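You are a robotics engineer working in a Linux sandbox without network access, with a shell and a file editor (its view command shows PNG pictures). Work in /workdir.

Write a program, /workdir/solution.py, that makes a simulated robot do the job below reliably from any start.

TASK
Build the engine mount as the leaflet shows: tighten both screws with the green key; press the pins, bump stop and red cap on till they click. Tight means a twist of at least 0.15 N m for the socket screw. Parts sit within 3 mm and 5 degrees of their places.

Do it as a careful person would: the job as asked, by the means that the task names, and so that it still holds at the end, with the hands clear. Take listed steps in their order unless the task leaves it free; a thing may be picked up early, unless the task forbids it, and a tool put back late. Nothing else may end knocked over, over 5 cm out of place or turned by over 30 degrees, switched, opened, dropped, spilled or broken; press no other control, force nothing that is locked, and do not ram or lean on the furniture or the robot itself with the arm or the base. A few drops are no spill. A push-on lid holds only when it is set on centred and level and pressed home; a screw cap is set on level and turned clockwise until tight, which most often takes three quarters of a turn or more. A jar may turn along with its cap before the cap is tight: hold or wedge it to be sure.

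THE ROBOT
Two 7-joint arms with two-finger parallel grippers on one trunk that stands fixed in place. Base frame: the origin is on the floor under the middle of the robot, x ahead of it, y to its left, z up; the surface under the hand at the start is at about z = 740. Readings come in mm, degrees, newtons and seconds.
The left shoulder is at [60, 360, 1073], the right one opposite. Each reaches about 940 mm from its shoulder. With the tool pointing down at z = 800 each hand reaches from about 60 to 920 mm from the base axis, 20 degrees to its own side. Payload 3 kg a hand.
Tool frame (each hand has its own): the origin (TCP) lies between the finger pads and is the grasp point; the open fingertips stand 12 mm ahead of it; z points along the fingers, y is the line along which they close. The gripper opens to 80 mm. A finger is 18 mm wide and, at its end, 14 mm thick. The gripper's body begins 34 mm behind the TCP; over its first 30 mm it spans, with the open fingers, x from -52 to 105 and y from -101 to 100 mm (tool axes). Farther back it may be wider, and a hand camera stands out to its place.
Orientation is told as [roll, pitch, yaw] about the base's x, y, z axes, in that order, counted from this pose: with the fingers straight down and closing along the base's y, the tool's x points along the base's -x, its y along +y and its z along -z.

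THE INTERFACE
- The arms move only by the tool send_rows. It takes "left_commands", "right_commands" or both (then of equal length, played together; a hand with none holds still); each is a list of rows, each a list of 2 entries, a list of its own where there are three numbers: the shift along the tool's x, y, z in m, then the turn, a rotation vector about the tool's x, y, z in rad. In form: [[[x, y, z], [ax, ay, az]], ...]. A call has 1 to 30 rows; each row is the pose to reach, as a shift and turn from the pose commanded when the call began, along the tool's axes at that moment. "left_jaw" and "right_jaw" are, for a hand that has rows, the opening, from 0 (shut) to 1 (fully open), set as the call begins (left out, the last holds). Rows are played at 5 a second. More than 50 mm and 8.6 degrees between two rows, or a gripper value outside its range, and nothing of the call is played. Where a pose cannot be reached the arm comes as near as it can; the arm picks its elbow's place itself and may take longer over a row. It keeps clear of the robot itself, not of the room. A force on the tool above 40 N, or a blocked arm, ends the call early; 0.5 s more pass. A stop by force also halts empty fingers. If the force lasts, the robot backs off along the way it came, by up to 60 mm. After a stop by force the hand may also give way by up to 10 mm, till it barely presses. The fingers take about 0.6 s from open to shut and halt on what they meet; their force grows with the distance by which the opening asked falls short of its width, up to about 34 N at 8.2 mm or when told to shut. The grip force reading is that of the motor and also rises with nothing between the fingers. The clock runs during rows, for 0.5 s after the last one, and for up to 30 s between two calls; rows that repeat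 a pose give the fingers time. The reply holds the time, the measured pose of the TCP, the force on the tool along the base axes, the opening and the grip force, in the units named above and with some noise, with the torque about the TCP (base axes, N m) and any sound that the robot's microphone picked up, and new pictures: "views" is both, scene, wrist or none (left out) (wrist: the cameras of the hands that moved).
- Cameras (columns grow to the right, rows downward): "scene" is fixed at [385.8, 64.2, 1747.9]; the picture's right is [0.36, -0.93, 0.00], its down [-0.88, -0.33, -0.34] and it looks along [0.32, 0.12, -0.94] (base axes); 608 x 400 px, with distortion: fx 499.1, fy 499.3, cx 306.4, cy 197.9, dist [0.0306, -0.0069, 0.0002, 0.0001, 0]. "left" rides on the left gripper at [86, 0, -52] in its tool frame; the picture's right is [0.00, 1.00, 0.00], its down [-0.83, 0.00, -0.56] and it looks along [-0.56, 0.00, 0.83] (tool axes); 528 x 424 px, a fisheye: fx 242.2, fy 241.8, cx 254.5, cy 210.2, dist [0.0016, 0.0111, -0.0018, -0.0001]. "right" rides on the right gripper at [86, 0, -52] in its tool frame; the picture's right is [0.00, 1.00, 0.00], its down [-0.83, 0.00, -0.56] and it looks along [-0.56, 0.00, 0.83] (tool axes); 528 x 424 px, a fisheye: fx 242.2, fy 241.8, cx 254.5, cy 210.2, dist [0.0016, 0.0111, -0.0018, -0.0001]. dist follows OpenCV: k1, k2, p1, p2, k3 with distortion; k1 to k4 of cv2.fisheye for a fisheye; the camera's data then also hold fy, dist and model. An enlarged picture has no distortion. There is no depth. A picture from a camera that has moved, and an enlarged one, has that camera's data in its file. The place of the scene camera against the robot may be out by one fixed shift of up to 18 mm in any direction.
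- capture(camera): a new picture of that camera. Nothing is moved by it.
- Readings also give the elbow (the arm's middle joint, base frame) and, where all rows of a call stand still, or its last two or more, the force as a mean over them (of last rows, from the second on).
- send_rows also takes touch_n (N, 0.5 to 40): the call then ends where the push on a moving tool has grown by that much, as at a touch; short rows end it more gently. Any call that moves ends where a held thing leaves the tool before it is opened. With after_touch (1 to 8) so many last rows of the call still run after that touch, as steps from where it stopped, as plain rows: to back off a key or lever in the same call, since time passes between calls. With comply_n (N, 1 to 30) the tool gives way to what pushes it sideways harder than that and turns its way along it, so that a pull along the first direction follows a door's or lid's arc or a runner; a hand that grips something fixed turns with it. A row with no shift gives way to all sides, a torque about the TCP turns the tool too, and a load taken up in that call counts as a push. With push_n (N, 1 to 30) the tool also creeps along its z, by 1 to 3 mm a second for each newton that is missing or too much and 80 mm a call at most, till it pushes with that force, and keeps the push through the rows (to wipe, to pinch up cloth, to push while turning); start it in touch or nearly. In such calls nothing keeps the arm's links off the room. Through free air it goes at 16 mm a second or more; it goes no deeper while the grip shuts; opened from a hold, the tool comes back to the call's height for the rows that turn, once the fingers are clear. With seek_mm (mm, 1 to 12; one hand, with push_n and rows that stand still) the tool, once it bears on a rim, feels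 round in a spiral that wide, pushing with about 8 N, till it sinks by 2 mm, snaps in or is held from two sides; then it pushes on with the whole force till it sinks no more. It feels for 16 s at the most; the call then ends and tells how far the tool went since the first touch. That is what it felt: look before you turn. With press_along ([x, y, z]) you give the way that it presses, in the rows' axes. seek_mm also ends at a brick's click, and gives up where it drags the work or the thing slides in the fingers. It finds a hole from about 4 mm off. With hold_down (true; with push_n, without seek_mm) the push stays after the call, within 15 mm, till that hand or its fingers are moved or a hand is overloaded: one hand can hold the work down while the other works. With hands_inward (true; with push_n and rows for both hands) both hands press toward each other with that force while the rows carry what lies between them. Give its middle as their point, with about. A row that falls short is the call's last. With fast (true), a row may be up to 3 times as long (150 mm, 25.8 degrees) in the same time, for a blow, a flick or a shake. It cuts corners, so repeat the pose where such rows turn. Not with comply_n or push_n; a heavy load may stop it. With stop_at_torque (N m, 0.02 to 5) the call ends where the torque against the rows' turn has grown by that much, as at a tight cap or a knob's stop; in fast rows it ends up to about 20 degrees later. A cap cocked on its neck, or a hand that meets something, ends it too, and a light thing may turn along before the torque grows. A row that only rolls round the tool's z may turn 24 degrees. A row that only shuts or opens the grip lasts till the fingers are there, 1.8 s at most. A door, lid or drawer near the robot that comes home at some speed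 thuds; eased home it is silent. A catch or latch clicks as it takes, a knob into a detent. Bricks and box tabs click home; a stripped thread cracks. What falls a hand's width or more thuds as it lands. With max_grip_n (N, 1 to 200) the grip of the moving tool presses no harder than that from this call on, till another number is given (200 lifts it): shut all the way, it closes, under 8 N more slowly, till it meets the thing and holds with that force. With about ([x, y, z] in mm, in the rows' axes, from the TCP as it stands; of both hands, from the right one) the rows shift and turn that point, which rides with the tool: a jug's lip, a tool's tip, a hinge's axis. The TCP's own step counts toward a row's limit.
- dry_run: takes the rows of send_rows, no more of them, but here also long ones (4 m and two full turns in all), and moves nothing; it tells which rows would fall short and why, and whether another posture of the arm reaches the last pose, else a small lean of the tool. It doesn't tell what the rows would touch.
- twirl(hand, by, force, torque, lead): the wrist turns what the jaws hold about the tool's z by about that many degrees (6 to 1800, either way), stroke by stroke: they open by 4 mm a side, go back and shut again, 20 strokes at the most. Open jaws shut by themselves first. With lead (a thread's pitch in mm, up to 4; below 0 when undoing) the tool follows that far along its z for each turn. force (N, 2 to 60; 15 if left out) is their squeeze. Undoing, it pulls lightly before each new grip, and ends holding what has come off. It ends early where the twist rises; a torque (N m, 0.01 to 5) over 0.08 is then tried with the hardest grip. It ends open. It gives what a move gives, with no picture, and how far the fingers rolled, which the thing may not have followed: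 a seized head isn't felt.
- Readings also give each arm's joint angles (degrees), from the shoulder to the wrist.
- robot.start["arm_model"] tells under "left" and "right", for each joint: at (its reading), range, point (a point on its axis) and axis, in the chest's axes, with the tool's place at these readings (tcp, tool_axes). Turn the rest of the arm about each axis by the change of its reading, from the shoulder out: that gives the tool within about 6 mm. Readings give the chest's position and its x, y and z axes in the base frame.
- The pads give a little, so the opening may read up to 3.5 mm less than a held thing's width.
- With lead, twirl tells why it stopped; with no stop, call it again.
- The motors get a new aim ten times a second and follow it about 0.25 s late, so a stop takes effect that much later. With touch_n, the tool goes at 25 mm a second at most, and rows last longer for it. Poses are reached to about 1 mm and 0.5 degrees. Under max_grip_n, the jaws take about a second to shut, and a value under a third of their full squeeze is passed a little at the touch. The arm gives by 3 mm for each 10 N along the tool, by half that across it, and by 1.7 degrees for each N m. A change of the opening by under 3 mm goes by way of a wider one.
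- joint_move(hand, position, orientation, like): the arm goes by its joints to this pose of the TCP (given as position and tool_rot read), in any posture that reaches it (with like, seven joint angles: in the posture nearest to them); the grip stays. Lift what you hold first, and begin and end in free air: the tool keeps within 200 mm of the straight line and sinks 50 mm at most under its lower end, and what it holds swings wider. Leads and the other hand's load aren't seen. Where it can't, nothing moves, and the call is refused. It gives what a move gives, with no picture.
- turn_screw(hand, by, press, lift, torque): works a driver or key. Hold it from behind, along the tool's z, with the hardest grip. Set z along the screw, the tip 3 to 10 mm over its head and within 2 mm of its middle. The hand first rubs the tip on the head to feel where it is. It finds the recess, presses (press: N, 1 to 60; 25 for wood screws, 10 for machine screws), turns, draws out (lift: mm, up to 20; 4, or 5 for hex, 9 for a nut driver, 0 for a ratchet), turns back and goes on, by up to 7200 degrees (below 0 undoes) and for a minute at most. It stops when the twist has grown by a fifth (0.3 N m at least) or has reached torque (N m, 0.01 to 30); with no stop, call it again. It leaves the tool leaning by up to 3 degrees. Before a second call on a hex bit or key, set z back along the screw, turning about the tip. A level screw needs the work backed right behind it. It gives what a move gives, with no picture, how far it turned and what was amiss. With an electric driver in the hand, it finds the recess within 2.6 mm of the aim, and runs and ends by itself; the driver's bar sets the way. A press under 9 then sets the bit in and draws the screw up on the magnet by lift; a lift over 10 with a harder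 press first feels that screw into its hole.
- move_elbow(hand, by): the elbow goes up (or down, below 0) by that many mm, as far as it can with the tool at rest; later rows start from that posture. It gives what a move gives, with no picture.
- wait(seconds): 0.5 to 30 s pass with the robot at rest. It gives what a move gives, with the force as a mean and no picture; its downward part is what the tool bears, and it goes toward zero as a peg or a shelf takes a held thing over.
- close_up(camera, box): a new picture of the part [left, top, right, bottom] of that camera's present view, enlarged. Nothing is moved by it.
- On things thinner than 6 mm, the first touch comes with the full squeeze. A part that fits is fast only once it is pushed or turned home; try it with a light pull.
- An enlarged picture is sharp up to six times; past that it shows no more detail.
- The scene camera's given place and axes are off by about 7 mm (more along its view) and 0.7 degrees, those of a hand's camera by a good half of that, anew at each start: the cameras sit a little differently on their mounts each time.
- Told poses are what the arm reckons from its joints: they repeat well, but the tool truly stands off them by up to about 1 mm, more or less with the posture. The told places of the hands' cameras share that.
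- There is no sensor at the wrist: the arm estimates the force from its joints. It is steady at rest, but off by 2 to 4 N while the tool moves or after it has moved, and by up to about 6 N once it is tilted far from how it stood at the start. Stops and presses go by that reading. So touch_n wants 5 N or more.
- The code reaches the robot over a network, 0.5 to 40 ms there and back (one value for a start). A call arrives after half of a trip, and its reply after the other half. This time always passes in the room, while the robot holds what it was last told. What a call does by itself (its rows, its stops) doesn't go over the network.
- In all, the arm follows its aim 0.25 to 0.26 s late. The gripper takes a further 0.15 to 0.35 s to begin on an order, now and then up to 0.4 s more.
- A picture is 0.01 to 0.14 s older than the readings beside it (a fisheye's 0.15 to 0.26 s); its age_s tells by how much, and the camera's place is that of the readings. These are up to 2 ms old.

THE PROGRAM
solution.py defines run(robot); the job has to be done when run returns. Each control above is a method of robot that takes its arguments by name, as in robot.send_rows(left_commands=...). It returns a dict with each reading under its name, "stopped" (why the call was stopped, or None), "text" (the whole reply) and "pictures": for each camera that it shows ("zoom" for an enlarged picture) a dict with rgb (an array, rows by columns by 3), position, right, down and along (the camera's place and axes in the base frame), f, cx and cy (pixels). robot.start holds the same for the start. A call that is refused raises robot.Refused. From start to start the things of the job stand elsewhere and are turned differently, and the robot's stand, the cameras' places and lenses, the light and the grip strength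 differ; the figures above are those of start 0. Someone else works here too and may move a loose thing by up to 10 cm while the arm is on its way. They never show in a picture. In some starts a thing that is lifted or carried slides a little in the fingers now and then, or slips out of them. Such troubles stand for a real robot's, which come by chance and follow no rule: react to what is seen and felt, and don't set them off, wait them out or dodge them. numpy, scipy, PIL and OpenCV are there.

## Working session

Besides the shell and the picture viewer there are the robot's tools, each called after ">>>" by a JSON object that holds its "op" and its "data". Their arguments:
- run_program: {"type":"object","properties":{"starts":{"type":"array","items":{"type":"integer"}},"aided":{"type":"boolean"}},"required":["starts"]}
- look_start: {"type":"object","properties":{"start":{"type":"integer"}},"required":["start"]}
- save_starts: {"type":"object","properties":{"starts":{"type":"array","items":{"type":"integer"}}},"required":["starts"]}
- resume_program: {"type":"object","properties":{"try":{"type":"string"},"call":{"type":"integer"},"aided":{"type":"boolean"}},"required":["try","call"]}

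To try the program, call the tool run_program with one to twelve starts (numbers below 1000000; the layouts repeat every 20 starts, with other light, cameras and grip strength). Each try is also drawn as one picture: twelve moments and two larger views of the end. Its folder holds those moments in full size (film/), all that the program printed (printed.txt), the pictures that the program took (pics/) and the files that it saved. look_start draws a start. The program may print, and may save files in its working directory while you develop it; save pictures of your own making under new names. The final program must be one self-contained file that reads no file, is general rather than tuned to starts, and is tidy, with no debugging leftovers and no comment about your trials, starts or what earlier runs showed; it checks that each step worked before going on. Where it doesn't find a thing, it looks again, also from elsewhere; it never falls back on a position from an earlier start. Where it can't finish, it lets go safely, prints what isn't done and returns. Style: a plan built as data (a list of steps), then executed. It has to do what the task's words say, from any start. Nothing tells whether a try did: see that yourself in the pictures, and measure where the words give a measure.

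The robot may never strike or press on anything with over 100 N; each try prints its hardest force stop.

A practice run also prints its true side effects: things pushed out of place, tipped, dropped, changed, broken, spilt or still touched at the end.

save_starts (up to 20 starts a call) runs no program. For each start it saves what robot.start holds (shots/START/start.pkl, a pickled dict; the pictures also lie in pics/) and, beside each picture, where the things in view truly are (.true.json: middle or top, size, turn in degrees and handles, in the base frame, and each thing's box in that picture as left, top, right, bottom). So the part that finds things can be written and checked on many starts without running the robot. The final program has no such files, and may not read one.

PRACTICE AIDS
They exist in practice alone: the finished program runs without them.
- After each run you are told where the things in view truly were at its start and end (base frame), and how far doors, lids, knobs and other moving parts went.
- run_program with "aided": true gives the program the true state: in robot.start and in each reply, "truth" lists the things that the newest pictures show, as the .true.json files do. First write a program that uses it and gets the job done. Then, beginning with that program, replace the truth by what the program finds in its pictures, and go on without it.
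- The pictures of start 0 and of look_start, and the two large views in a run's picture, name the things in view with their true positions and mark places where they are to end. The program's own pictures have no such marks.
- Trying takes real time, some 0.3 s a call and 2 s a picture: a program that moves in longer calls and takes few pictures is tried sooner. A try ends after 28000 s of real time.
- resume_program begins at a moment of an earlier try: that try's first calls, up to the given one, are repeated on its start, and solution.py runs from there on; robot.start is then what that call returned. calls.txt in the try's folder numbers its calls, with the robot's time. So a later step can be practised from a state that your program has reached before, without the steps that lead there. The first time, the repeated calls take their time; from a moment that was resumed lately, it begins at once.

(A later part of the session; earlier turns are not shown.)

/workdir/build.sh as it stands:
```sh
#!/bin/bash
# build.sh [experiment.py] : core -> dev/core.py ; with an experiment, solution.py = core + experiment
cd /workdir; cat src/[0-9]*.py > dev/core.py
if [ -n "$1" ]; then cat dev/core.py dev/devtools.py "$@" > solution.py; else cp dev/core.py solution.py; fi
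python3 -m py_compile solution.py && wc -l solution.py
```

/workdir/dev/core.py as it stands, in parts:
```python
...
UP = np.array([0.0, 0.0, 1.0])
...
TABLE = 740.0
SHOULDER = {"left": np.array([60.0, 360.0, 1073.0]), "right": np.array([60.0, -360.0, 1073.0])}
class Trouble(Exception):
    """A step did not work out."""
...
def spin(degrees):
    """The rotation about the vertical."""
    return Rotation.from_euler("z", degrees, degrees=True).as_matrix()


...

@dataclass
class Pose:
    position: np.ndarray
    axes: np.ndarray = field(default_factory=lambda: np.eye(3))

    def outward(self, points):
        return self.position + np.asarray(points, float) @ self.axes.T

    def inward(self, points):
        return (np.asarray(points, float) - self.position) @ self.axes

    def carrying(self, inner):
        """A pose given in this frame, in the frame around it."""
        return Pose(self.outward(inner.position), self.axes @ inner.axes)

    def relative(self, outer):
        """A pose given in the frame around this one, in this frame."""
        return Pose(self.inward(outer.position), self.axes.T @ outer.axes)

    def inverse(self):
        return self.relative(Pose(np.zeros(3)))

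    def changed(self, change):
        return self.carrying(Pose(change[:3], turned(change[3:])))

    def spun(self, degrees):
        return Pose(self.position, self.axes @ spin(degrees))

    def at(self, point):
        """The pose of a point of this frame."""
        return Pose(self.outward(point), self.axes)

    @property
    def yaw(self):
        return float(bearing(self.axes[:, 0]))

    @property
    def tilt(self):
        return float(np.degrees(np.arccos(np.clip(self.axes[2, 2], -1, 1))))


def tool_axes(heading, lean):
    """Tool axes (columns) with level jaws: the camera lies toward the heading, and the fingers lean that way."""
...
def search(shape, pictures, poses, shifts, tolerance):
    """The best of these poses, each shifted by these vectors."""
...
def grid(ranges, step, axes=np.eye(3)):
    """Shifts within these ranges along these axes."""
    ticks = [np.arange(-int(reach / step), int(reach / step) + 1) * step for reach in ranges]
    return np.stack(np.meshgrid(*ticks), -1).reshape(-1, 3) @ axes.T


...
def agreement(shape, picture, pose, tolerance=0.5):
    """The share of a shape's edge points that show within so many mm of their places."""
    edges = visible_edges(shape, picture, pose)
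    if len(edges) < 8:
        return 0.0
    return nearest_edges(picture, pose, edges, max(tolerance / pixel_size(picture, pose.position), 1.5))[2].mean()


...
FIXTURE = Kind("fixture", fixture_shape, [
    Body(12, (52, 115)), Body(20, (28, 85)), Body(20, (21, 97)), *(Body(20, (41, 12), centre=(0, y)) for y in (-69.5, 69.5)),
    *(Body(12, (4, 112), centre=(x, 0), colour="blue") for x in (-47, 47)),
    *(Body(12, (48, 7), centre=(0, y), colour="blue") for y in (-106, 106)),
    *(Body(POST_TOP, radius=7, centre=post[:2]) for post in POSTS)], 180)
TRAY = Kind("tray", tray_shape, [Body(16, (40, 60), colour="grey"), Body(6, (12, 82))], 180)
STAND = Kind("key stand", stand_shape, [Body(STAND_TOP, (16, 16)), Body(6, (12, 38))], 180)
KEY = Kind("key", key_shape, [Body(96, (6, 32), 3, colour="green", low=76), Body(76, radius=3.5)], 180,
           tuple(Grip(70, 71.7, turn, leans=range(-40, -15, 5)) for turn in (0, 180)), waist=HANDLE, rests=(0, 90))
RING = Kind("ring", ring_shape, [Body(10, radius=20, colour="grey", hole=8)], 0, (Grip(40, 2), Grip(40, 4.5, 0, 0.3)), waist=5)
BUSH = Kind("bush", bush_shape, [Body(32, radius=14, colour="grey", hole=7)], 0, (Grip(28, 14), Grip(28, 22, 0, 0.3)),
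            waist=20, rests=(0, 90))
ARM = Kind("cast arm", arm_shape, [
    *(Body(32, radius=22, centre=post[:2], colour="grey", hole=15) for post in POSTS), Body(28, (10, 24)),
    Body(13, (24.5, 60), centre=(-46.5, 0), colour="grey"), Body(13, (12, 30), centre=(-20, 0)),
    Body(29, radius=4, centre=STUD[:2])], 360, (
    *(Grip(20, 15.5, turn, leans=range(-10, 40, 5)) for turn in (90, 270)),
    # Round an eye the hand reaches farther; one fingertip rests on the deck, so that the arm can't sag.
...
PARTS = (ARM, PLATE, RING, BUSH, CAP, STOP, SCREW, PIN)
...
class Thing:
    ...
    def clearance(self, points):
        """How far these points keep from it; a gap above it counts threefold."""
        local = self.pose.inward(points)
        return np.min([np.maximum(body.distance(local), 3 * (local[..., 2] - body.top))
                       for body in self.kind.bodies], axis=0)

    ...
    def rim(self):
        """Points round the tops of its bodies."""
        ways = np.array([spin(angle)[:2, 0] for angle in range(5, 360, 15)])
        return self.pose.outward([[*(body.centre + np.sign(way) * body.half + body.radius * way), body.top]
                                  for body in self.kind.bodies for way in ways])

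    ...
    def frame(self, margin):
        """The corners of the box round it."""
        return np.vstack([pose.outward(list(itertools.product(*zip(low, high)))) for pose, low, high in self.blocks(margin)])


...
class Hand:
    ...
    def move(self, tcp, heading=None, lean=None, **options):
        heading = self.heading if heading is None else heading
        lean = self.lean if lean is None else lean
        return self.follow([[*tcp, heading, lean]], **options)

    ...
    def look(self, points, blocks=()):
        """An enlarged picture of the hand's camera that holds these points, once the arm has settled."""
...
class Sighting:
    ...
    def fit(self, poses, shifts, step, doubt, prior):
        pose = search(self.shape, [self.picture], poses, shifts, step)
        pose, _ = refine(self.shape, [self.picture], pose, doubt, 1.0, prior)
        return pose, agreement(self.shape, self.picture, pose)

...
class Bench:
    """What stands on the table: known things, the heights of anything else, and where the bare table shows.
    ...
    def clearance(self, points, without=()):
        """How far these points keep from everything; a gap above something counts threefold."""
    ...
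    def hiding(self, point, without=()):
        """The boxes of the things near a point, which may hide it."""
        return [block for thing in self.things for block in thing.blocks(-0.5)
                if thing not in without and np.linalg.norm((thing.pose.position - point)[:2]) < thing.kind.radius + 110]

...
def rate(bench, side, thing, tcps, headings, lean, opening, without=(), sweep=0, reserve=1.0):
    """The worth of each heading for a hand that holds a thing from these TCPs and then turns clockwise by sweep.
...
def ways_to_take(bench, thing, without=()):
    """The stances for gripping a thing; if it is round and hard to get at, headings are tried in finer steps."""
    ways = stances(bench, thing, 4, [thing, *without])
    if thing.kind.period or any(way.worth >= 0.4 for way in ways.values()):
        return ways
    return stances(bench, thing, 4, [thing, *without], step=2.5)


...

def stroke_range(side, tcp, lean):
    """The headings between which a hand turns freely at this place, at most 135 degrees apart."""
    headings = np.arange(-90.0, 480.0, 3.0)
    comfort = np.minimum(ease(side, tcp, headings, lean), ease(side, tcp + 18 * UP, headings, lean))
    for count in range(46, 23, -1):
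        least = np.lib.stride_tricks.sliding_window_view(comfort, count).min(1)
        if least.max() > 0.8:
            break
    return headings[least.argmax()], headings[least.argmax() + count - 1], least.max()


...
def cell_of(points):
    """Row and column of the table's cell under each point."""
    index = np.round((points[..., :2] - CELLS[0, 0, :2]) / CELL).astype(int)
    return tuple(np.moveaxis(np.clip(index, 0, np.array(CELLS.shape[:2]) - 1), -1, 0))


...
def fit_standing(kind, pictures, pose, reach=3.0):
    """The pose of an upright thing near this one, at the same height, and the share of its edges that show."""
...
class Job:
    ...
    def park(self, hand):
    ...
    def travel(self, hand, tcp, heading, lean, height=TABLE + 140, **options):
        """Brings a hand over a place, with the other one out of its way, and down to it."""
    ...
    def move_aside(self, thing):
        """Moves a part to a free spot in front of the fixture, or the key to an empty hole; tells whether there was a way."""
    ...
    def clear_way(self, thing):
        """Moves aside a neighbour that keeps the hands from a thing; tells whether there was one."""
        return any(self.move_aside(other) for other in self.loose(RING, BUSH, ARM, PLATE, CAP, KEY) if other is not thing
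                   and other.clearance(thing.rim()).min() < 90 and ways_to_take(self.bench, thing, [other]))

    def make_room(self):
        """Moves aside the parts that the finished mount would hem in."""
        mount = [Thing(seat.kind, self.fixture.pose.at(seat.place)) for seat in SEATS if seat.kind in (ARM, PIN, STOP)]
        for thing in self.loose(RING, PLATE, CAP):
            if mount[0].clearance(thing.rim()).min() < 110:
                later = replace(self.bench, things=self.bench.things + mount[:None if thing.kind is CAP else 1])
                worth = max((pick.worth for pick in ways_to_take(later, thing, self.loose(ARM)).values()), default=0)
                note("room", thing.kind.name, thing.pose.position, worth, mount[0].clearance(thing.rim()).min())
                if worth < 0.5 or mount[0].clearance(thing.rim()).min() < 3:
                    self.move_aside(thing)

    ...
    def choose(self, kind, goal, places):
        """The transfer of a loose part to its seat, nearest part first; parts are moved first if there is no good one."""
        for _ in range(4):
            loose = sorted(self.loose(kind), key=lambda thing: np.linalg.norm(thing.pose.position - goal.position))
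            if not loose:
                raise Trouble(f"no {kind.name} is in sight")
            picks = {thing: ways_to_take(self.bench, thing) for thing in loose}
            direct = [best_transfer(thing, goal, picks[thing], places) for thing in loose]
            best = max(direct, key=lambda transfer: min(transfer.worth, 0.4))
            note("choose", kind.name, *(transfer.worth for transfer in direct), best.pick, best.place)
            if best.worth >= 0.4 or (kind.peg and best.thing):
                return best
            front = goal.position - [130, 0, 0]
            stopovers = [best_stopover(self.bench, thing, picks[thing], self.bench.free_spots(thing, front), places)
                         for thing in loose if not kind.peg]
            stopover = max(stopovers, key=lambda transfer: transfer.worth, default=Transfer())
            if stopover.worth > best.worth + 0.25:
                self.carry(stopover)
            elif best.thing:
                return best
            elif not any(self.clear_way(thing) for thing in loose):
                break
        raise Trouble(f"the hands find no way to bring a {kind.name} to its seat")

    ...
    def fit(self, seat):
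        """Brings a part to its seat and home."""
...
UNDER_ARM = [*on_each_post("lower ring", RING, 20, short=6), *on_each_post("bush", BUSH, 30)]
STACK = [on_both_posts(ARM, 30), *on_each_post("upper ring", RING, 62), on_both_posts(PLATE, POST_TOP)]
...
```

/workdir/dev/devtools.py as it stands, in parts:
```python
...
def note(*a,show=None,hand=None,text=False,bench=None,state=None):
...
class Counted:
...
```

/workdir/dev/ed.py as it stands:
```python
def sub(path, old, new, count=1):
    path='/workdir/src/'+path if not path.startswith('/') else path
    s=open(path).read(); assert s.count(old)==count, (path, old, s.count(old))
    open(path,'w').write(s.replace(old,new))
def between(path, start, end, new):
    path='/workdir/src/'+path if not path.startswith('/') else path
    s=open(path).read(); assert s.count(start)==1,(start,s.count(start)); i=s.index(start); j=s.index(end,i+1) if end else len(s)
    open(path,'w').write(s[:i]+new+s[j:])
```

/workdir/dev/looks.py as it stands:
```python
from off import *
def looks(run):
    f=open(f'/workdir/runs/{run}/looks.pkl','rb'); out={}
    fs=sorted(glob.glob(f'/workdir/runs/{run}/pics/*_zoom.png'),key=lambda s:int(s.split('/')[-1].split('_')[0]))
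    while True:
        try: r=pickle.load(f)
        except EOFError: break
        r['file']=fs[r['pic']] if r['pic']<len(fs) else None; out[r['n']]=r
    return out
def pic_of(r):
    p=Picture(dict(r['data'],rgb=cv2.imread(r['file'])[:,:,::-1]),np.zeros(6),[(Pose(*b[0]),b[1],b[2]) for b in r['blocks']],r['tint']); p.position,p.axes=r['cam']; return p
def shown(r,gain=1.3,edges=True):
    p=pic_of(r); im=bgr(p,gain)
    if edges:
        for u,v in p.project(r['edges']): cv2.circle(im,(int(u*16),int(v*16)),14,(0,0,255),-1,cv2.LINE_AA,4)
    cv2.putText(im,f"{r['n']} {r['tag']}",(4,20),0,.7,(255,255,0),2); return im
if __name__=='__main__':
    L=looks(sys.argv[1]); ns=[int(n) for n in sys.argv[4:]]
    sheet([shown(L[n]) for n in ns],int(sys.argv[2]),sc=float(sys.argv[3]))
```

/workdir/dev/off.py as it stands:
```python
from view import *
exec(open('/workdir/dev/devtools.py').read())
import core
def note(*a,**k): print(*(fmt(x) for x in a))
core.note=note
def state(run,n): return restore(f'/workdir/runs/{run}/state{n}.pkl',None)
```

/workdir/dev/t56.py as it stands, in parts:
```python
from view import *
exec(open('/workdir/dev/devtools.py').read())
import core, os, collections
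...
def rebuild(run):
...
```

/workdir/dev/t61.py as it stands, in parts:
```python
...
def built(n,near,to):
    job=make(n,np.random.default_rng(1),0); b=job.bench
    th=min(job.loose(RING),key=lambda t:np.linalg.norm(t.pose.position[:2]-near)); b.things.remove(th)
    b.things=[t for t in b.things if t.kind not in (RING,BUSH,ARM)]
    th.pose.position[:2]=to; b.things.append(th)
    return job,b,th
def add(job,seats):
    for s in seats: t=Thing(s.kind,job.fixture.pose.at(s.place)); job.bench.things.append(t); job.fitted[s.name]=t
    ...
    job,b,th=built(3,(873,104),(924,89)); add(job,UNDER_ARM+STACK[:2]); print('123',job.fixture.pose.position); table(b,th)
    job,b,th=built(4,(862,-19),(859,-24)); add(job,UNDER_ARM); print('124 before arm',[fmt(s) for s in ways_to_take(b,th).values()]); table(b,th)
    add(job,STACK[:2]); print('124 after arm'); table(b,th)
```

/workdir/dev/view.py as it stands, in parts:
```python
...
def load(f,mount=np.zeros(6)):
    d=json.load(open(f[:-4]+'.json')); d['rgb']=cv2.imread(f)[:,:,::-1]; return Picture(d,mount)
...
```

View /workdir/runs/045_start124/film.png

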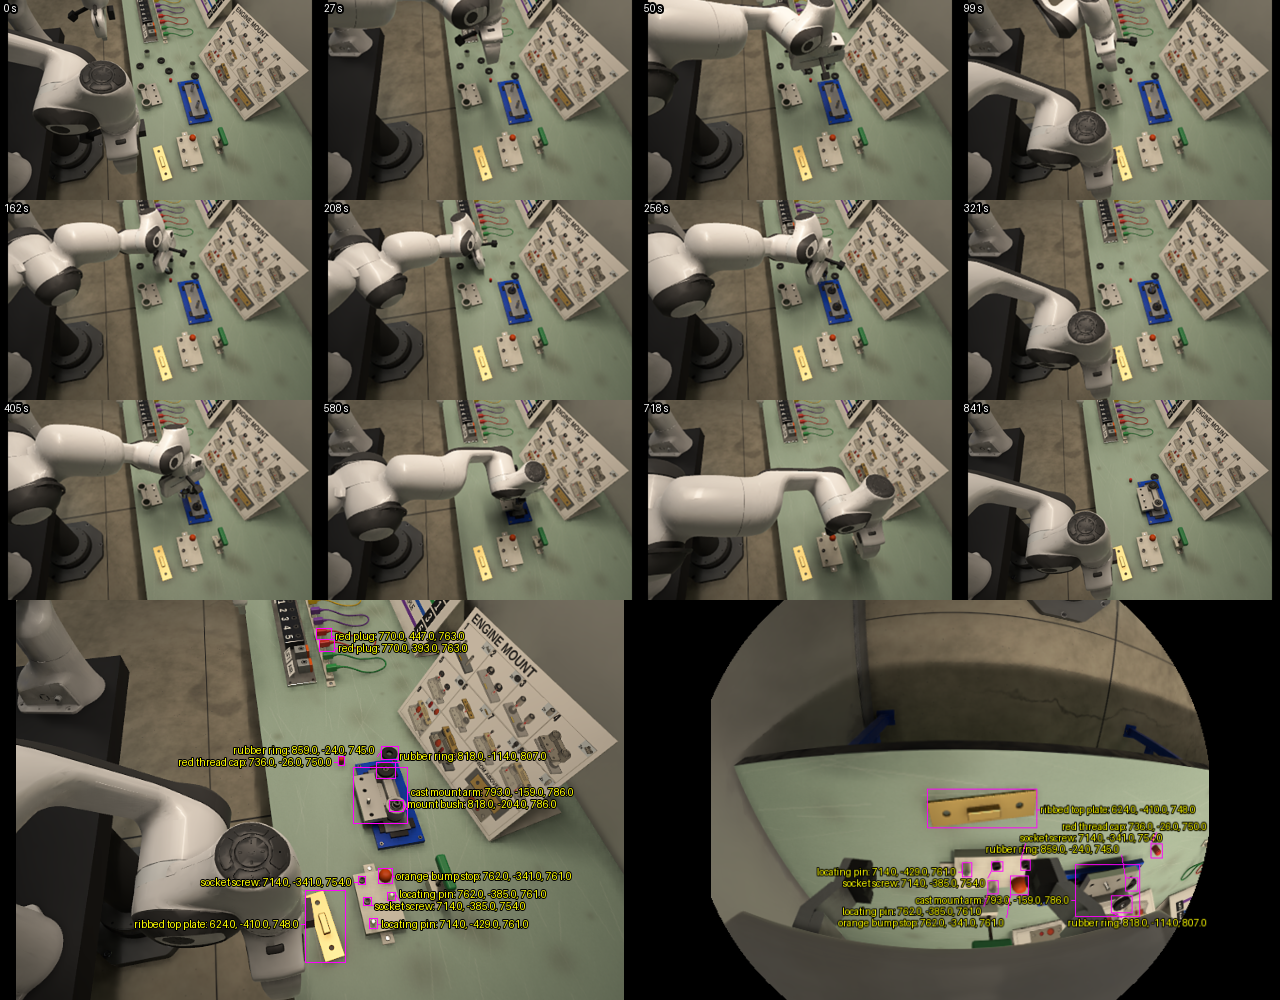

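```bash
cd /workdir && cat > tmp/e.py <<'EOF'
import sys; sys.path.insert(0,'/workdir/dev')
from ed import *
sub('45_plan.py','''def stroke_range(side, tcp, lean):''','''@dataclass
class Drag:
    """A way to draw a ring along the table by a shift, with one fingertip; offset leads from the ring to the TCP."""
    worth: float
    side: str
    lean: float
    heading: float
    opening: float
    offset: np.ndarray
    shift: np.ndarray


def ways_out(bench, ring):
    """Shifts that slide a ring past everything else, with their worth by the room and the reach at their end."""
    shifts = np.array([spin(angle) @ [45, 0, 0] for angle in range(0, 360, 15)])
    places = ring.pose.position + np.linspace(0, 1, 7)[:, None, None] * shifts
    room = np.min([other.clearance(places) for other in bench.things if other is not ring], axis=0) - RING.radius
    reach = np.min([np.linalg.norm((places - shoulder)[..., :2], axis=-1) for shoulder in SHOULDER.values()], axis=0)
    openness = np.minimum(room, 35) - np.maximum(reach - 820, 0)
    gain = (openness[-1] - openness[0]) / 45
    free = (room >= np.minimum(room[0], 2) - 0.5).all(0) & bench.bare[cell_of(places[-1])] & (gain > 0.2)
    return shifts[free], gain[free]


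def ways_to_drag(bench, ring):
    """Drags with the fingertip's lowest edge in a ring's hole or, less surely, on the near side of its top."""
    (shifts, gains), headings = ways_out(bench, ring), np.arange(-90, 480, 5.0)
    choices = itertools.product(SHOULDER, range(20, 60, 5), (20, 80), (1, -1), ((0, 5, 1), (15, 9, 0.1)))
    for side, lean, opening, finger, (short, height, merit) in choices if len(shifts) else ():
        edge = tool_axes(headings, lean) @ [-8.8, finger * (opening / 2 + 7), 12]
        offsets = height * UP - short * tool_axes(headings, 0)[..., 0] - edge
        worths = rate(bench, side, ring, ring.pose.position + offsets, headings, lean, opening, [ring])
        heading, offset, worths = headings[worths.argmax()], offsets[worths.argmax()], np.full(len(shifts), worths.max())
        for share in np.linspace(0.2, 1, 5) if worths.any() else ():
            tcps = ring.pose.position + offset + share * shifts
            worths = np.minimum(worths, rate(bench, side, ring, tcps, np.full(len(shifts), heading), lean, opening, [ring]))
        worths = merit * gains * np.minimum(worths, 0.6)
        if worths.any():
            yield Drag(worths.max(), side, lean, heading, opening, offset, shifts[worths.argmax()])


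def stroke_range(side, tcp, lean):''')
sub('60_job.py','''    def make_room(self):''','''    def spot_ring(self, hand, ring, places):
        """Measures where a ring lies, near one of these places."""
        poses = [Pose(place) for place in places]
        picture = hand.look(np.vstack([Thing(RING, pose).frame(9) for pose in poses]), self.bench.hiding(places[0], [ring]))
        pose, _ = fit_standing(RING, [picture], search(ring_shape, [picture], poses, grid([8, 8, 0], 0.8), 1.0))
        note("spot", pose.position, agreement(ring_shape, picture, pose), show=(picture, ring_shape, pose))
        if agreement(ring_shape, picture, pose) < 0.25:
            raise Trouble("the ring is no longer where it was")
        ring.pose = pose

    def draw_out(self, ring):
        """Draws a ring that the fingers can't get round into the open; tells whether there was a way."""
        drag = max(ways_to_drag(self.bench, ring) if ring.kind is RING else (), key=lambda drag: drag.worth, default=None)
        if drag is None:
            return False
        hand = self.hands[drag.side]
        offset = drag.offset - tool_axes(drag.heading, drag.lean) @ hand.finger_offset
        self.travel(hand, ring.pose.position + offset + 40 * UP, drag.heading, drag.lean, opening=drag.opening)
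        self.spot_ring(hand, ring, [ring.pose.position])
        start = ring.pose.position
        hand.move(start + offset + 12 * UP, step=6, touch_n=10)
        hand.move(start + offset - 4 * UP, step=2, touch_n=6)
        note("touch", drag, hand.tcp - start - offset, hand.aim - hand.tcp, hand=hand)
        hand.move(hand.tcp + drag.shift - 1.5 * UP, step=3)
        note("drawn", hand.tcp - start - offset, hand=hand)
        hand.move(hand.aim + 45 * UP, step=6)
        self.spot_ring(hand, ring, start + np.linspace(0, 1, 5)[:, None] * drag.shift)
        if np.linalg.norm(ring.pose.position - start) < 3:
            raise Trouble("the ring doesn't follow the finger")
        return True

    def make_room(self):''')
sub('60_job.py','''                if worth < 0.5 or mount[0].clearance(thing.rim()).min() < 3:
                    self.move_aside(thing)''','''                if (worth < 0.5 or mount[0].clearance(thing.rim()).min() < 3) and not self.move_aside(thing):
                    self.draw_out(thing)''')
sub('60_job.py','''            elif not any(self.clear_way(thing) for thing in loose):''','''            elif not any(self.clear_way(thing) or self.draw_out(thing) for thing in loose):''')
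EOF
python3 tmp/e.py && cat src/[0-9]*.py > dev/core.py && cd dev && export OMP_NUM_THREADS=1 OPENBLAS_NUM_THREADS=1 && cat > t62.py <<'EOF'
from t61 import *
def rep(tag,b,th):
    t=time.time(); D=sorted(ways_to_drag(b,th),key=lambda d:-d.worth); print(tag,len(D),f'{time.time()-t:.1f}s')
    for d in D[:3]: print('  ',d)
    if D:
        p=th.pose; th.pose=Pose(p.position+D[0].shift); print('   then',max([w.worth for w in ways_to_take(b,th).values()],default=0)); th.pose=p
job,b,th=built(3,(873,104),(924,89)); add(job,UNDER_ARM+STACK[:2]); rep('123',b,th)
job,b,th=built(4,(862,-19),(859,-24)); add(job,UNDER_ARM); rep('124 before',b,th)
add(job,STACK[:2]); rep('124 after',b,th)
EOF
python3 t62.py; sed -n 1,200p devtools.py | grep -n "def \|class "
```

```text
123 5 0.3s
   Drag(worth=np.float64(0.03916362871331666), side='left', lean=55, heading=np.float64(20.0), opening=80, offset=array([-34.66,  37.4 ,  23.09]), shift=array([-22.5 ,  38.97,   0.  ]))
   Drag(worth=np.float64(0.03647695746670165), side='left', lean=50, heading=np.float64(15.0), opening=80, offset=array([-30.07,  40.6 ,  23.45]), shift=array([-22.5 ,  38.97,   0.  ]))
   Drag(worth=np.float64(0.031484410705637754), side='left', lean=45, heading=np.float64(15.0), opening=80, offset=array([-28.84,  40.93,  23.71]), shift=array([-22.5 ,  38.97,   0.  ]))
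   then 0.5019880968660623
124 before 49 1.8s
   Drag(worth=np.float64(0.7258211813147967), side='left', lean=45, heading=np.float64(10.0), opening=80, offset=array([-10.39,  45.89,  19.71]), shift=array([-31.82,  31.82,   0.  ]))
   Drag(worth=np.float64(0.7258211813147967), side='left', lean=50, heading=np.float64(10.0), opening=80, offset=array([-11.64,  45.67,  19.45]), shift=array([-31.82,  31.82,   0.  ]))
   Drag(worth=np.float64(0.7258211813147967), side='right', lean=35, heading=np.float64(70.0), opening=80, offset=array([-44.05,  16.38,  19.88]), shift=array([-31.82,  31.82,   0.  ]))
   then 0.9797572630526409
124 after 42 1.8s
   Drag(worth=np.float64(0.7258211813147967), side='left', lean=45, heading=np.float64(10.0), opening=80, offset=array([-10.39,  45.89,  19.71]), shift=array([-31.82,  31.82,   0.  ]))
   Drag(worth=np.float64(0.7258211813147967), side='left', lean=50, heading=np.float64(10.0), opening=80, offset=array([-11.64,  45.67,  19.45]), shift=array([-31.82,  31.82,   0.  ]))
   Drag(worth=np.float64(0.6488370201012842), side='left', lean=40, heading=np.float64(5.0), opening=80, offset=array([-5.06, 46.74, 19.85]), shift=array([-31.82,  31.82,   0.  ]))
   then 0.9786782254884053
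5:def rep(h, tag=''):
9:def go(h,p,c,t,**kw):
11:def things(r):
14:def cube(p,r): return np.array(p)+np.array(list(itertools.product([-1,1],repeat=3)))*r
15:def snap(pic,name,shape=None,pose=None,gain=1.3):
23:def fmt(a):
27:def flat(p): return (p.position,p.axes)
29:def middle(kind,pose):
32:def note(*a,show=None,hand=None,text=False,bench=None,state=None):
51:class Counted:
52:    def __init__(s,r): s.r=r; s.start=r.start; s.Refused=r.Refused
53:    def __getattr__(s,n):
55:        def g(**k):
65:def save(job,name):
66:    def plain(o,memo):
78:def restore(name,robot):
80:    def real(o):
92:def steps(job,first=0,last=99):
```

```bash
cd /workdir/dev && export OMP_NUM_THREADS=1 OPENBLAS_NUM_THREADS=1 && cat > t63.py <<'EOF'
from t56 import *
run=sys.argv[1]; job,ov=rebuild(run); b=job.bench
pickle.dump((b.wall,[(t.kind.name,t.pose.position,t.pose.axes) for t in b.things],b.clutter,b.bare,{s:(h.mount,h.table_tint) for s,h in job.hands.items()},job.first_edges,(job.key_home.position,job.key_home.axes)),open(f'/workdir/tmp/res_{run[-3:]}.pkl','wb'))
EOF
(python3 t63.py 045_start123 & python3 t63.py 045_start124 & wait)
cat > exp_drag.py <<'EOF'
def run(robot):
    import pickle
    r=Counted(robot)
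    n,ring=('123',(923,90)) if robot.start['time_s']<800 else ('124',(860,-23))
    pics={s:robot.capture(camera=s)['pictures'][s] for s in SHOULDER}
    r.start=dict(robot.wait(seconds=0.5),pictures=pics)
    job=Job(r)
    wall,things,cl,bare,H,edges,home=pickle.load(open(f'/workdir/tmp/res_{n}.pkl','rb'))
    K={k.name:k for k in (FIXTURE,TRAY,STAND,KEY,*PARTS)}
    job.bench=b=Bench(wall,[Thing(K[k],Pose(p,a)) for k,p,a in things if K[k] not in (RING,BUSH,ARM)],[],cl,bare)
    job.fixture,job.tray,job.stand=b.things[:3]; job.first_edges=edges; job.key_home=Pose(*home); job.scenery=replace(b,things=b.things[:3])
    for s,h in job.hands.items(): h.mount,h.table_tint=H[s]
    for s in UNDER_ARM+STACK[:2]:
        t=Thing(s.kind,job.fixture.pose.at(s.place)); b.things.append(t); job.fitted[s.name]=t
    b.things.append(Thing(RING,Pose(np.array([*ring,TABLE]))))
    try: job.fit(STACK[2]); print('FITTED')
    except Trouble as e: print('TROUBLE',e)
    for h in job.hands.values(): job.park(h)
    raise RuntimeError('experiment ends here')
EOF
sed -n 32,64p devtools.py; cd .. && ./build.sh dev/exp_drag.py; tail -3 runs/045_start123/calls.txt
```

```text
def note(*a,show=None,hand=None,text=False,bench=None,state=None):
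    s=' '.join(fmt(x) for x in a)
    if show is not None:
        SHOWN[0]+=1; p=show[0]; s+=f' #{SHOWN[0]}'
        rec=dict(n=SHOWN[0],tag=a[0],pic=NPIC[0]-1,call=NCALL[0],data={k:v for k,v in p.data.items() if k!='rgb'},cam=(p.position,p.axes),blocks=[(flat(b[0]),b[1],b[2]) for b in p.blocks],
                 tint=p.table_tint,pose=flat(show[2]),edges=show[2].outward(visible_edges(show[1],p,show[2])[:,:3]).astype(np.float32),truth=TRUTH[0])
        if state is not None:
            h=state; k=h.load.kind; rec.update(kind=k.name,tool=flat(h.tool),held=flat(h.held),grip=k.grips.index(h.hold) if h.hold in k.grips else 0,heading=h.heading,lean=h.lean,width=h.width,side=h.side,finger_offset=h.finger_offset)
            m=middle(k,h.load_pose); T=[t for t in TRUTH[0] or [] if TRUE_NAME[k.name] in t['name'] and 'centre' in t]
            if T:
                t=min(T,key=lambda t:np.linalg.norm(t['centre']-m)); s+=f" TRUE {(t['centre']-m)@spin(h.heading)} tilt {t.get('tilt')} vs {h.load_pose.tilt:.0f}"
        pickle.dump(rec,open('looks.pkl','ab'))
    if hand is not None:
        L=hand.reply; extra={k:v for k,v in L.items() if k not in('text','pictures','time_s','truth','chest position','chest axes','stopped') and not k.startswith(('left_','right_')) and v and 'allow' not in k}
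        s+=f" | p={hand.tcp} F={hand.force} M={hand.reading('moment')} w={hand.width} q={np.round(hand.reading('joint angles')).astype(int)} "+' '.join(f'{k[:30]}: {str(v)[:(400 if text else 40)]}' for k,v in extra.items())
    if bench is not None:
        im=np.dstack([np.clip(bench.clutter*2,0,255),bench.bare*90,np.max([t.clearance(CELLS)<=0 for t in bench.things],axis=0)*255]).astype(np.uint8)
        SHOWN[0]+=1; cv2.imwrite(f'v{SHOWN[0]:03d}_map.png',im[::-1,::-1])
    open('log.txt','a').write(f'[{NCALL[0]}] '+s+'\n')
class Counted:
    def __init__(s,r): s.r=r; s.start=r.start; s.Refused=r.Refused
    def __getattr__(s,n):
        f=getattr(s.r,n)
        def g(**k):
            NCALL[0]+=1; r=f(**k)
            if n=='close_up': NPIC[0]+=1; TRUTH[0]=things(r) if r.get('truth') else None
            for key in r:
                if ('sound' in key or 'hear' in key) and r[key]: note('SOUND',key,r[key])
            st=r.get('stopped')
            if st and not any(w in st for w in ('as much as was asked','bears again','amount asked')): note('STOP',st)
            return r
        return g
KINDS={k.name:k for k in (FIXTURE,TRAY,STAND,KEY,RING,BUSH,ARM,PLATE,SCREW,PIN,STOP,CAP)}
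2529 solution.py
411 773.8 s close_up
412 778.3 s send_rows
413 780.4 s send_rows
```

>>> {"op": "resume_program", "data": {"try": "045_start123", "call": 413}}

```text
start 123: the program crashed; ended at 813 s after 15 calls; force stops 0; side effects: none; picture: runs/046_start123/film.png
truly, at the start (base frame, mm): rubber ring middle [754.0, 167.0, 745.0], turned -11.0 degrees; rubber ring middle [873.0, 104.0, 745.0], turned -54.0 degrees; rubber ring middle [738.0, 249.0, 745.0], turned 77.0 degrees; rubber ring middle [788.0, 99.0, 745.0], turned -168.0 degrees; mount bush middle [874.0, 255.0, 756.0], turned -154.0 degrees; mount bush middle [713.0, 327.0, 756.0], turned 177.0 degrees; cast mount arm middle [671.0, -63.0, 756.0], turned 151.0 degrees; ribbed top plate middle [630.0, -256.0, 748.0], turned 92.0 degrees; socket screw middle [714.0, -241.0, 754.0], turned -90.0 degrees; socket screw middle [714.0, -285.0, 754.0], turned -90.0 degrees; locating pin middle [714.0, -329.0, 761.0], turned -90.0 degrees; locating pin middle [762.0, -285.0, 761.0], turned -90.0 degrees; orange bump stop middle [762.0, -241.0, 761.0], turned -90.0 degrees; red thread cap middle [651.0, 144.0, 750.0], turned 40.0 degrees; green t-handle key middle [858.0, -280.0, 792.0], turned -90.0 degrees; green plug middle [770.0, 383.0, 763.0], turned 90.0 degrees
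truly, at the end (base frame, mm): rubber ring middle [817.0, -105.0, 765.0], turned 19.0 degrees; rubber ring middle [922.0, 93.0, 745.0], turned -53.0 degrees; rubber ring middle [817.0, -14.0, 807.0], turned -13.0 degrees; rubber ring middle [818.0, -14.0, 765.0], turned 112.0 degrees; mount bush middle [817.0, -104.0, 786.0], turned 66.0 degrees; cast mount arm middle [793.0, -59.0, 786.0], turned -90.0 degrees; ribbed top plate middle [630.0, -256.0, 748.0], turned 92.0 degrees; socket screw middle [714.0, -241.0, 754.0], turned -90.0 degrees; socket screw middle [714.0, -285.0, 754.0], turned -90.0 degrees; locating pin middle [714.0, -329.0, 761.0], turned -90.0 degrees; locating pin middle [762.0, -285.0, 761.0], turned -90.0 degrees; orange bump stop middle [762.0, -241.0, 761.0], turned -90.0 degrees; red thread cap middle [651.0, 144.0, 750.0], turned 40.0 degrees; green plug middle [770.0, 437.0, 763.0], turned 90.0 degrees; red plug middle [770.0, 493.0, 763.0], turned 90.0 degrees; green plug middle [770.0, 383.0, 763.0], turned 90.0 degrees
TROUBLE the ring doesn't follow the finger
Traceback (most recent call last):
  File "solution.py", line 2529, in run
    raise RuntimeError('experiment ends here')
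RuntimeError: experiment ends here
```

```bash
cd /workdir && cut -c1-420 runs/046_start123/log.txt; cd dev && python3 looks.py 046_start123 2 1 1 2
```

```text
[0] choose ring -1 None None
[4] spot [924.81  89.13 740.  ] 0.90 #1
[6] touch Drag(worth=np.float64(0.04231567212155006), side='left', lean=55, heading=np.float64(20.0), opening=80, offset=array([-34.66,  37.4 ,  23.09]), shift=array([-22.5 ,  38.97,   0.  ])) [0.55 0.17 1.91] [-0.55 -0.17 -0.04] | p=[890.7 126.7 765. ] F=[ 0.1 -2.   1. ] M=[0.24 0.04 0.28] w=79.9 q=[ 18  78  -1  49 -80  30 -77] stopped in row 9 (left hand): the force on the tool changed by as much
[7] drawn [-22.05  39.37   0.31] | p=[868.1 165.9 763.4] F=[ 1.5 -2.3 -1.4] M=[ 0.45 -0.12  0.23] w=79.9 q=[ 19  69  -7  63 -87  25 -65] 
[10] spot [923.99  91.89 740.  ] 0.90 #2
```

View /workdir/tmp/a.png

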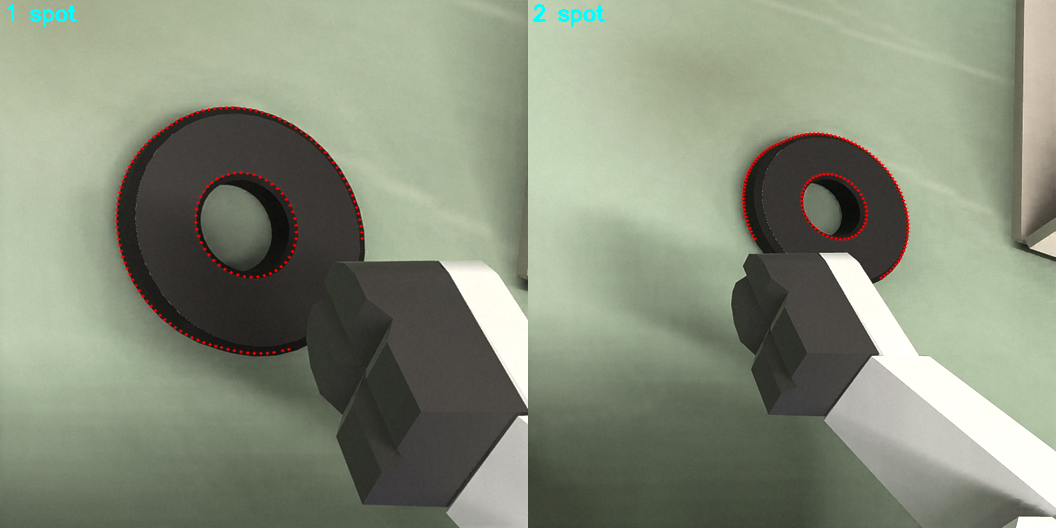

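```bash
cd /workdir && cat > tmp/e.py <<'EOF'
import sys; sys.path.insert(0,'/workdir/dev')
from ed import *
sub('60_job.py','''        hand.move(hand.tcp + drag.shift - 1.5 * UP, step=3)
''','''        hand.move(hand.tcp - 2.5 * UP, rest=2)
        note("pressed", hand.tcp - start - offset, hand.aim - hand.tcp, hand=hand)
        hand.move(hand.aim + drag.shift, step=3)
''')
EOF
python3 tmp/e.py && ./build.sh dev/exp_drag.py
```

```text
2531 solution.py
```

>>> {"op": "resume_program", "data": {"try": "045_start123", "call": 413}}

```text
start 123: the program crashed; ended at 875 s after 49 calls; force stops 0; side effects: none; picture: runs/047_start123/film.png
truly, at the start (base frame, mm): rubber ring middle [754.0, 167.0, 745.0], turned -11.0 degrees; rubber ring middle [873.0, 104.0, 745.0], turned -54.0 degrees; rubber ring middle [738.0, 249.0, 745.0], turned 77.0 degrees; rubber ring middle [788.0, 99.0, 745.0], turned -168.0 degrees; mount bush middle [874.0, 255.0, 756.0], turned -154.0 degrees; mount bush middle [713.0, 327.0, 756.0], turned 177.0 degrees; cast mount arm middle [671.0, -63.0, 756.0], turned 151.0 degrees; ribbed top plate middle [630.0, -256.0, 748.0], turned 92.0 degrees; socket screw middle [714.0, -241.0, 754.0], turned -90.0 degrees; socket screw middle [714.0, -285.0, 754.0], turned -90.0 degrees; locating pin middle [714.0, -329.0, 761.0], turned -90.0 degrees; locating pin middle [762.0, -285.0, 761.0], turned -90.0 degrees; orange bump stop middle [762.0, -241.0, 761.0], turned -90.0 degrees; red thread cap middle [651.0, 144.0, 750.0], turned 40.0 degrees; green t-handle key middle [858.0, -280.0, 792.0], turned -90.0 degrees; green plug middle [770.0, 383.0, 763.0], turned 90.0 degrees
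truly, at the end (base frame, mm): rubber ring middle [817.0, -105.0, 765.0], turned 19.0 degrees; rubber ring middle [896.0, 134.0, 745.0], turned -60.0 degrees; rubber ring middle [817.0, -14.0, 807.0], turned -13.0 degrees; rubber ring middle [818.0, -14.0, 765.0], turned 112.0 degrees; mount bush middle [817.0, -104.0, 786.0], turned 66.0 degrees; cast mount arm middle [793.0, -59.0, 786.0], turned -90.0 degrees; ribbed top plate middle [630.0, -256.0, 748.0], turned 92.0 degrees; socket screw middle [714.0, -241.0, 754.0], turned -90.0 degrees; socket screw middle [714.0, -285.0, 754.0], turned -90.0 degrees; locating pin middle [714.0, -329.0, 761.0], turned -90.0 degrees; locating pin middle [762.0, -285.0, 761.0], turned -90.0 degrees; orange bump stop middle [762.0, -241.0, 761.0], turned -90.0 degrees; red thread cap middle [651.0, 144.0, 750.0], turned 40.0 degrees; green plug middle [770.0, 437.0, 763.0], turned 90.0 degrees; red plug middle [770.0, 493.0, 763.0], turned 90.0 degrees; green plug middle [770.0, 383.0, 763.0], turned 90.0 degrees
TROUBLE the ring is no longer where it was
Traceback (most recent call last):
  File "solution.py", line 2531, in run
    raise RuntimeError('experiment ends here')
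RuntimeError: experiment ends here
```

```bash
cd /workdir && cut -c1-330 runs/047_start123/log.txt | sed 's/np.float64//g'
```

```text
[0] choose ring -1 None None
[4] spot [925.03  88.68 740.  ] 0.89 #1
[6] touch Drag(worth=(0.04231567212155006), side='left', lean=55, heading=(20.0), opening=80, offset=array([-34.66,  37.4 ,  23.09]), shift=array([-22.5 ,  38.97,   0.  ])) [0.43 0.62 1.91] [-0.43 -0.62 -0.04] | p=[890.8 126.7 765. ] F=[ 0.1 -2.1  1.4] M=[0.25 0.08 0.29] w=79.9 q=[ 18  78  -1  49 -81  30 -76]
[7] pressed [0.43 0.72 1.81] [ 0.  -0.1 -2.4] | p=[890.8 126.8 764.9] F=[-2.1 -2.1  5.1] M=[ 0.09 -0.03  0.19] w=79.9 q=[ 18  78  -1  49 -80  29 -76] 
[8] drawn [-22.57  40.02  -0.99] | p=[867.8 166.1 762.1] F=[ 0.1 -3.   0. ] M=[ 0.41 -0.05  0.3 ] w=79.9 q=[ 19  69  -7  63 -88  24 -64] 
[11] spot [922.55  92.74 740.  ] 0.90 #2
[11] choose ring -1 None None
[16] spot [922.49  92.53 740.  ] 0.90 #3
[18] touch Drag(worth=(0.0433190268857655), side='left', lean=50, heading=(15.0), opening=80, offset=array([-30.07,  40.6 ,  23.45]), shift=array([-22.5 ,  38.97,   0.  ])) [ 0.48 -0.23  1.75] [-0.48  0.23  0.03] | p=[892.9 132.9 765.2] F=[-1.1 -1.8  0.5] M=[0.23 0.   0.3 ] w=79.9 q=[ 16  77   0  50 -73  24 -
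[19] pressed [ 1.68 -0.63  1.55] [-1.2  0.4 -2.3] | p=[894.1 132.5 765. ] F=[-3.5 -0.3  4.7] M=[0.06 0.04 0.27] w=79.7 q=[ 15  78   0  49 -72  24 -88] 
[20] drawn [-21.42  38.67  -0.75] | p=[871.  171.8 762.7] F=[-0.1 -3.  -1. ] M=[ 0.35 -0.05  0.34] w=79.9 q=[ 16  69  -7  63 -80  17 -76] 
[23] spot [919.96  95.89 740.  ] 0.90 #4
[23] choose ring -1 None None
[28] spot [919.9   95.97 740.  ] 0.85 #5
[30] touch Drag(worth=(0.12519303739158028), side='left', lean=50, heading=(20.0), opening=80, offset=array([-19.4 ,  42.96,  19.45]), shift=array([-22.5 ,  38.97,   0.  ])) [ 0.3  -0.22  4.95] [-0.3   0.22  0.03] | p=[900.8 138.7 764.4] F=[-0.3 -3.4 -0.3] M=[0.3  0.07 0.34] w=79.9 q=[ 17  80  -2  44 -67  28 
[31] pressed [ 0.5  -0.32  2.65] [-0.2  0.1 -0.2] | p=[901.  138.6 762.1] F=[-0.1 -2.3  1.3] M=[0.2  0.12 0.29] w=79.9 q=[ 17  81  -1  44 -66  29 -90] 
[32] drawn [-21.9   39.28   2.55] | p=[878.6 178.2 762. ] F=[ 0.8 -5.4  2.1] M=[ 0.39 -0.1   0.39] w=79.9 q=[ 17  71  -8  61 -74  21 -78] 
[35] spot [907.8  113.77 740.  ] 0.31 #6
[35] choose ring 0.19 <l c-12 t45 w40 tip2 turn0 0.19> <l c-20 t45 w40 tip2 turn0 0.55>
[39] sight [ 817.48 -105.52  812.  ] [-0.71 -1.44  0.  ] 0.99 #7
[43] pick ring <l c-12 t45 w40 tip2 turn0 0.19> [904.29 118.62 740.  ] [-3.51  4.85  0.  ] 0.03 0.00 #8
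```

```bash
cd /workdir/dev && python3 looks.py 047_start123 3 0.8 5 6 8; sed -n '/^def visible_edges/,/^def refine/p' ../src/20_pictures.py; sed -n '/^def search/,/^def /p;/^def agreement/,/^def /p' ../src/20_pictures.py
```

```text
def visible_edges(shape, picture, pose):
    edges = shape(pose.inward(picture.position))
    return edges[picture.sees(pose.outward(edges[:, :3]))]


def pixel_size(picture, point):
    """Millimetres to a pixel at this point."""
    return 1 / np.linalg.norm(picture.project(point + picture.axes[:, 0]) - picture.project(point))


def search(shape, pictures, poses, shifts, tolerance):
    """The best of these poses, each shifted by these vectors."""
    scores = np.array([sum(picture.scores(shape, pose, shifts, tolerance) for picture in pictures) for pose in poses])
    if not scores.any():
        return poses[len(poses) // 2]
    number, shift = np.unravel_index(scores.argmax(), scores.shape)
    return Pose(poses[number].position + shifts[shift], poses[number].axes)


def grid(ranges, step, axes=np.eye(3)):
    """Shifts within these ranges along these axes."""
    ticks = [np.arange(-int(reach / step), int(reach / step) + 1) * step for reach in ranges]
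    return np.stack(np.meshgrid(*ticks), -1).reshape(-1, 3) @ axes.T


def nearest_edges(picture, pose, edges, reach):
    """Where each edge point shows in the picture, its normal there, and how clear it is (0 to 1)."""
    pixels, normals = edge_pixels(picture, pose, edges)
    offsets = np.arange(-np.ceil(reach) - 1, np.ceil(reach) + 1.1, 0.5)
    contrast = picture.contrast(pixels[:, None] + normals[:, None] * offsets[:, None], normals[:, None],
                                edges[:, 6:], 1.0)
    before, here, after = contrast[:, :-2], contrast[:, 1:-1], contrast[:, 2:]
    worth = np.where((here > before) & (here >= after), here / (here + 25), 0) / (1 + (offsets[1:-1] / reach) ** 2)
    row, peak = np.arange(len(edges)), worth.argmax(1)
    before, here, after = before[row, peak], here[row, peak], after[row, peak]
    offset = offsets[1:-1][peak] + 0.25 * (after - before) / np.maximum(2 * here - before - after, 1e-3)
    clarity = np.where(worth[row, peak] > 0, here ** 2 / (here ** 2 + 8 ** 2), 0)
    return pixels + normals * offset[:, None], normals, clarity


def agreement(shape, picture, pose, tolerance=0.5):
    """The share of a shape's edge points that show within so many mm of their places."""
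    edges = visible_edges(shape, picture, pose)
    if len(edges) < 8:
        return 0.0
    return nearest_edges(picture, pose, edges, max(tolerance / pixel_size(picture, pose.position), 1.5))[2].mean()


def refine(shape, pictures, pose, doubt, reach=1.0, prior=None):
def search(shape, pictures, poses, shifts, tolerance):
    """The best of these poses, each shifted by these vectors."""
    scores = np.array([sum(picture.scores(shape, pose, shifts, tolerance) for picture in pictures) for pose in poses])
    if not scores.any():
        return poses[len(poses) // 2]
    number, shift = np.unravel_index(scores.argmax(), scores.shape)
    return Pose(poses[number].position + shifts[shift], poses[number].axes)


def grid(ranges, step, axes=np.eye(3)):
def agreement(shape, picture, pose, tolerance=0.5):
    """The share of a shape's edge points that show within so many mm of their places."""
    edges = visible_edges(shape, picture, pose)
    if len(edges) < 8:
        return 0.0
    return nearest_edges(picture, pose, edges, max(tolerance / pixel_size(picture, pose.position), 1.5))[2].mean()


def refine(shape, pictures, pose, doubt, reach=1.0, prior=None):
```

View /workdir/tmp/a.png

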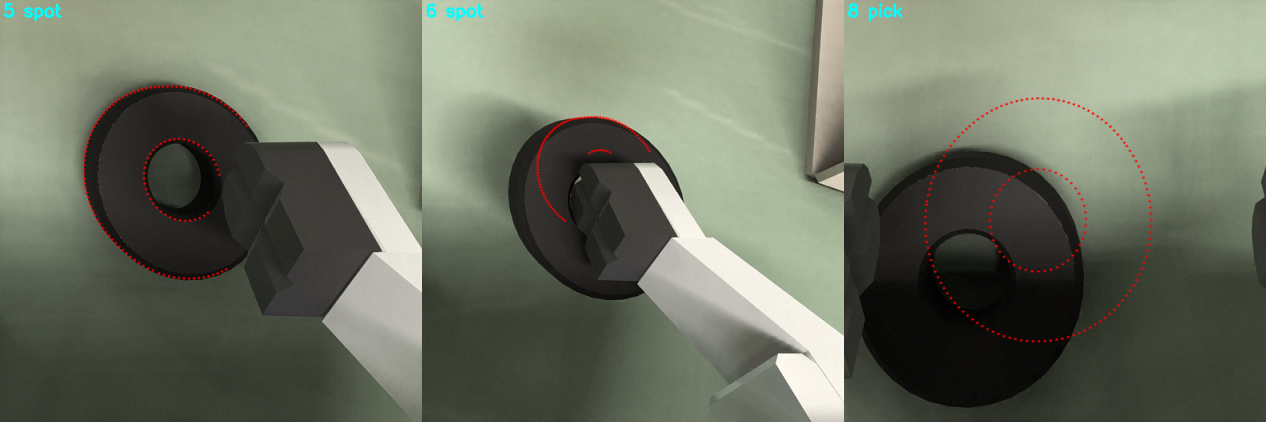

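```bash
cd /workdir && cat > tmp/e.py <<'EOF'
import sys; sys.path.insert(0,'/workdir/dev')
from ed import *
sub('60_job.py','''        hand.move(hand.aim + 45 * UP, step=6)
        self.spot_ring(hand, ring, start + np.linspace(0, 1, 5)[:, None] * drag.shift)
        if np.linalg.norm(ring.pose.position - start) < 3:''','''        # The rubber clings to the fingertip and needs time to slide off it.
        hand.move(hand.aim + 8 * UP, step=1, rest=30)
        hand.move(hand.aim + 35 * UP, step=6)
        self.spot_ring(hand, ring, start + np.linspace(0, 1, 5)[:, None] * drag.shift)
        if np.linalg.norm(ring.pose.position - start) < 1.5:''')
sub('60_job.py','''        if agreement(ring_shape, picture, pose) < 0.25:
            raise Trouble("the ring is no longer where it was")''','''        if agreement(ring_shape, picture, pose) < 0.45:
            raise Trouble("the ring doesn't show where it should lie")''')
sub('45_plan.py','((0, 5, 1), (15, 9, 0.1))','((0, 6, 1), (14, 9, 0.1))')
sub('/workdir/dev/exp_drag.py','''    try: job.fit(STACK[2]); print('FITTED')''','''    try:
        th=b.things[-1]
        for _ in range(4):
            if ways_to_take(b,th): break
            job.draw_out(th)
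        out=globals()['ways_out']
        globals()['ways_out']=lambda bench,ring:(np.array([[-45.,0,0]]),np.array([1.]))
        job.draw_out(th)
        job.fit(STACK[2]); print('FITTED')''')
EOF
python3 tmp/e.py && ./build.sh dev/exp_drag.py
```

```text
2541 solution.py
```

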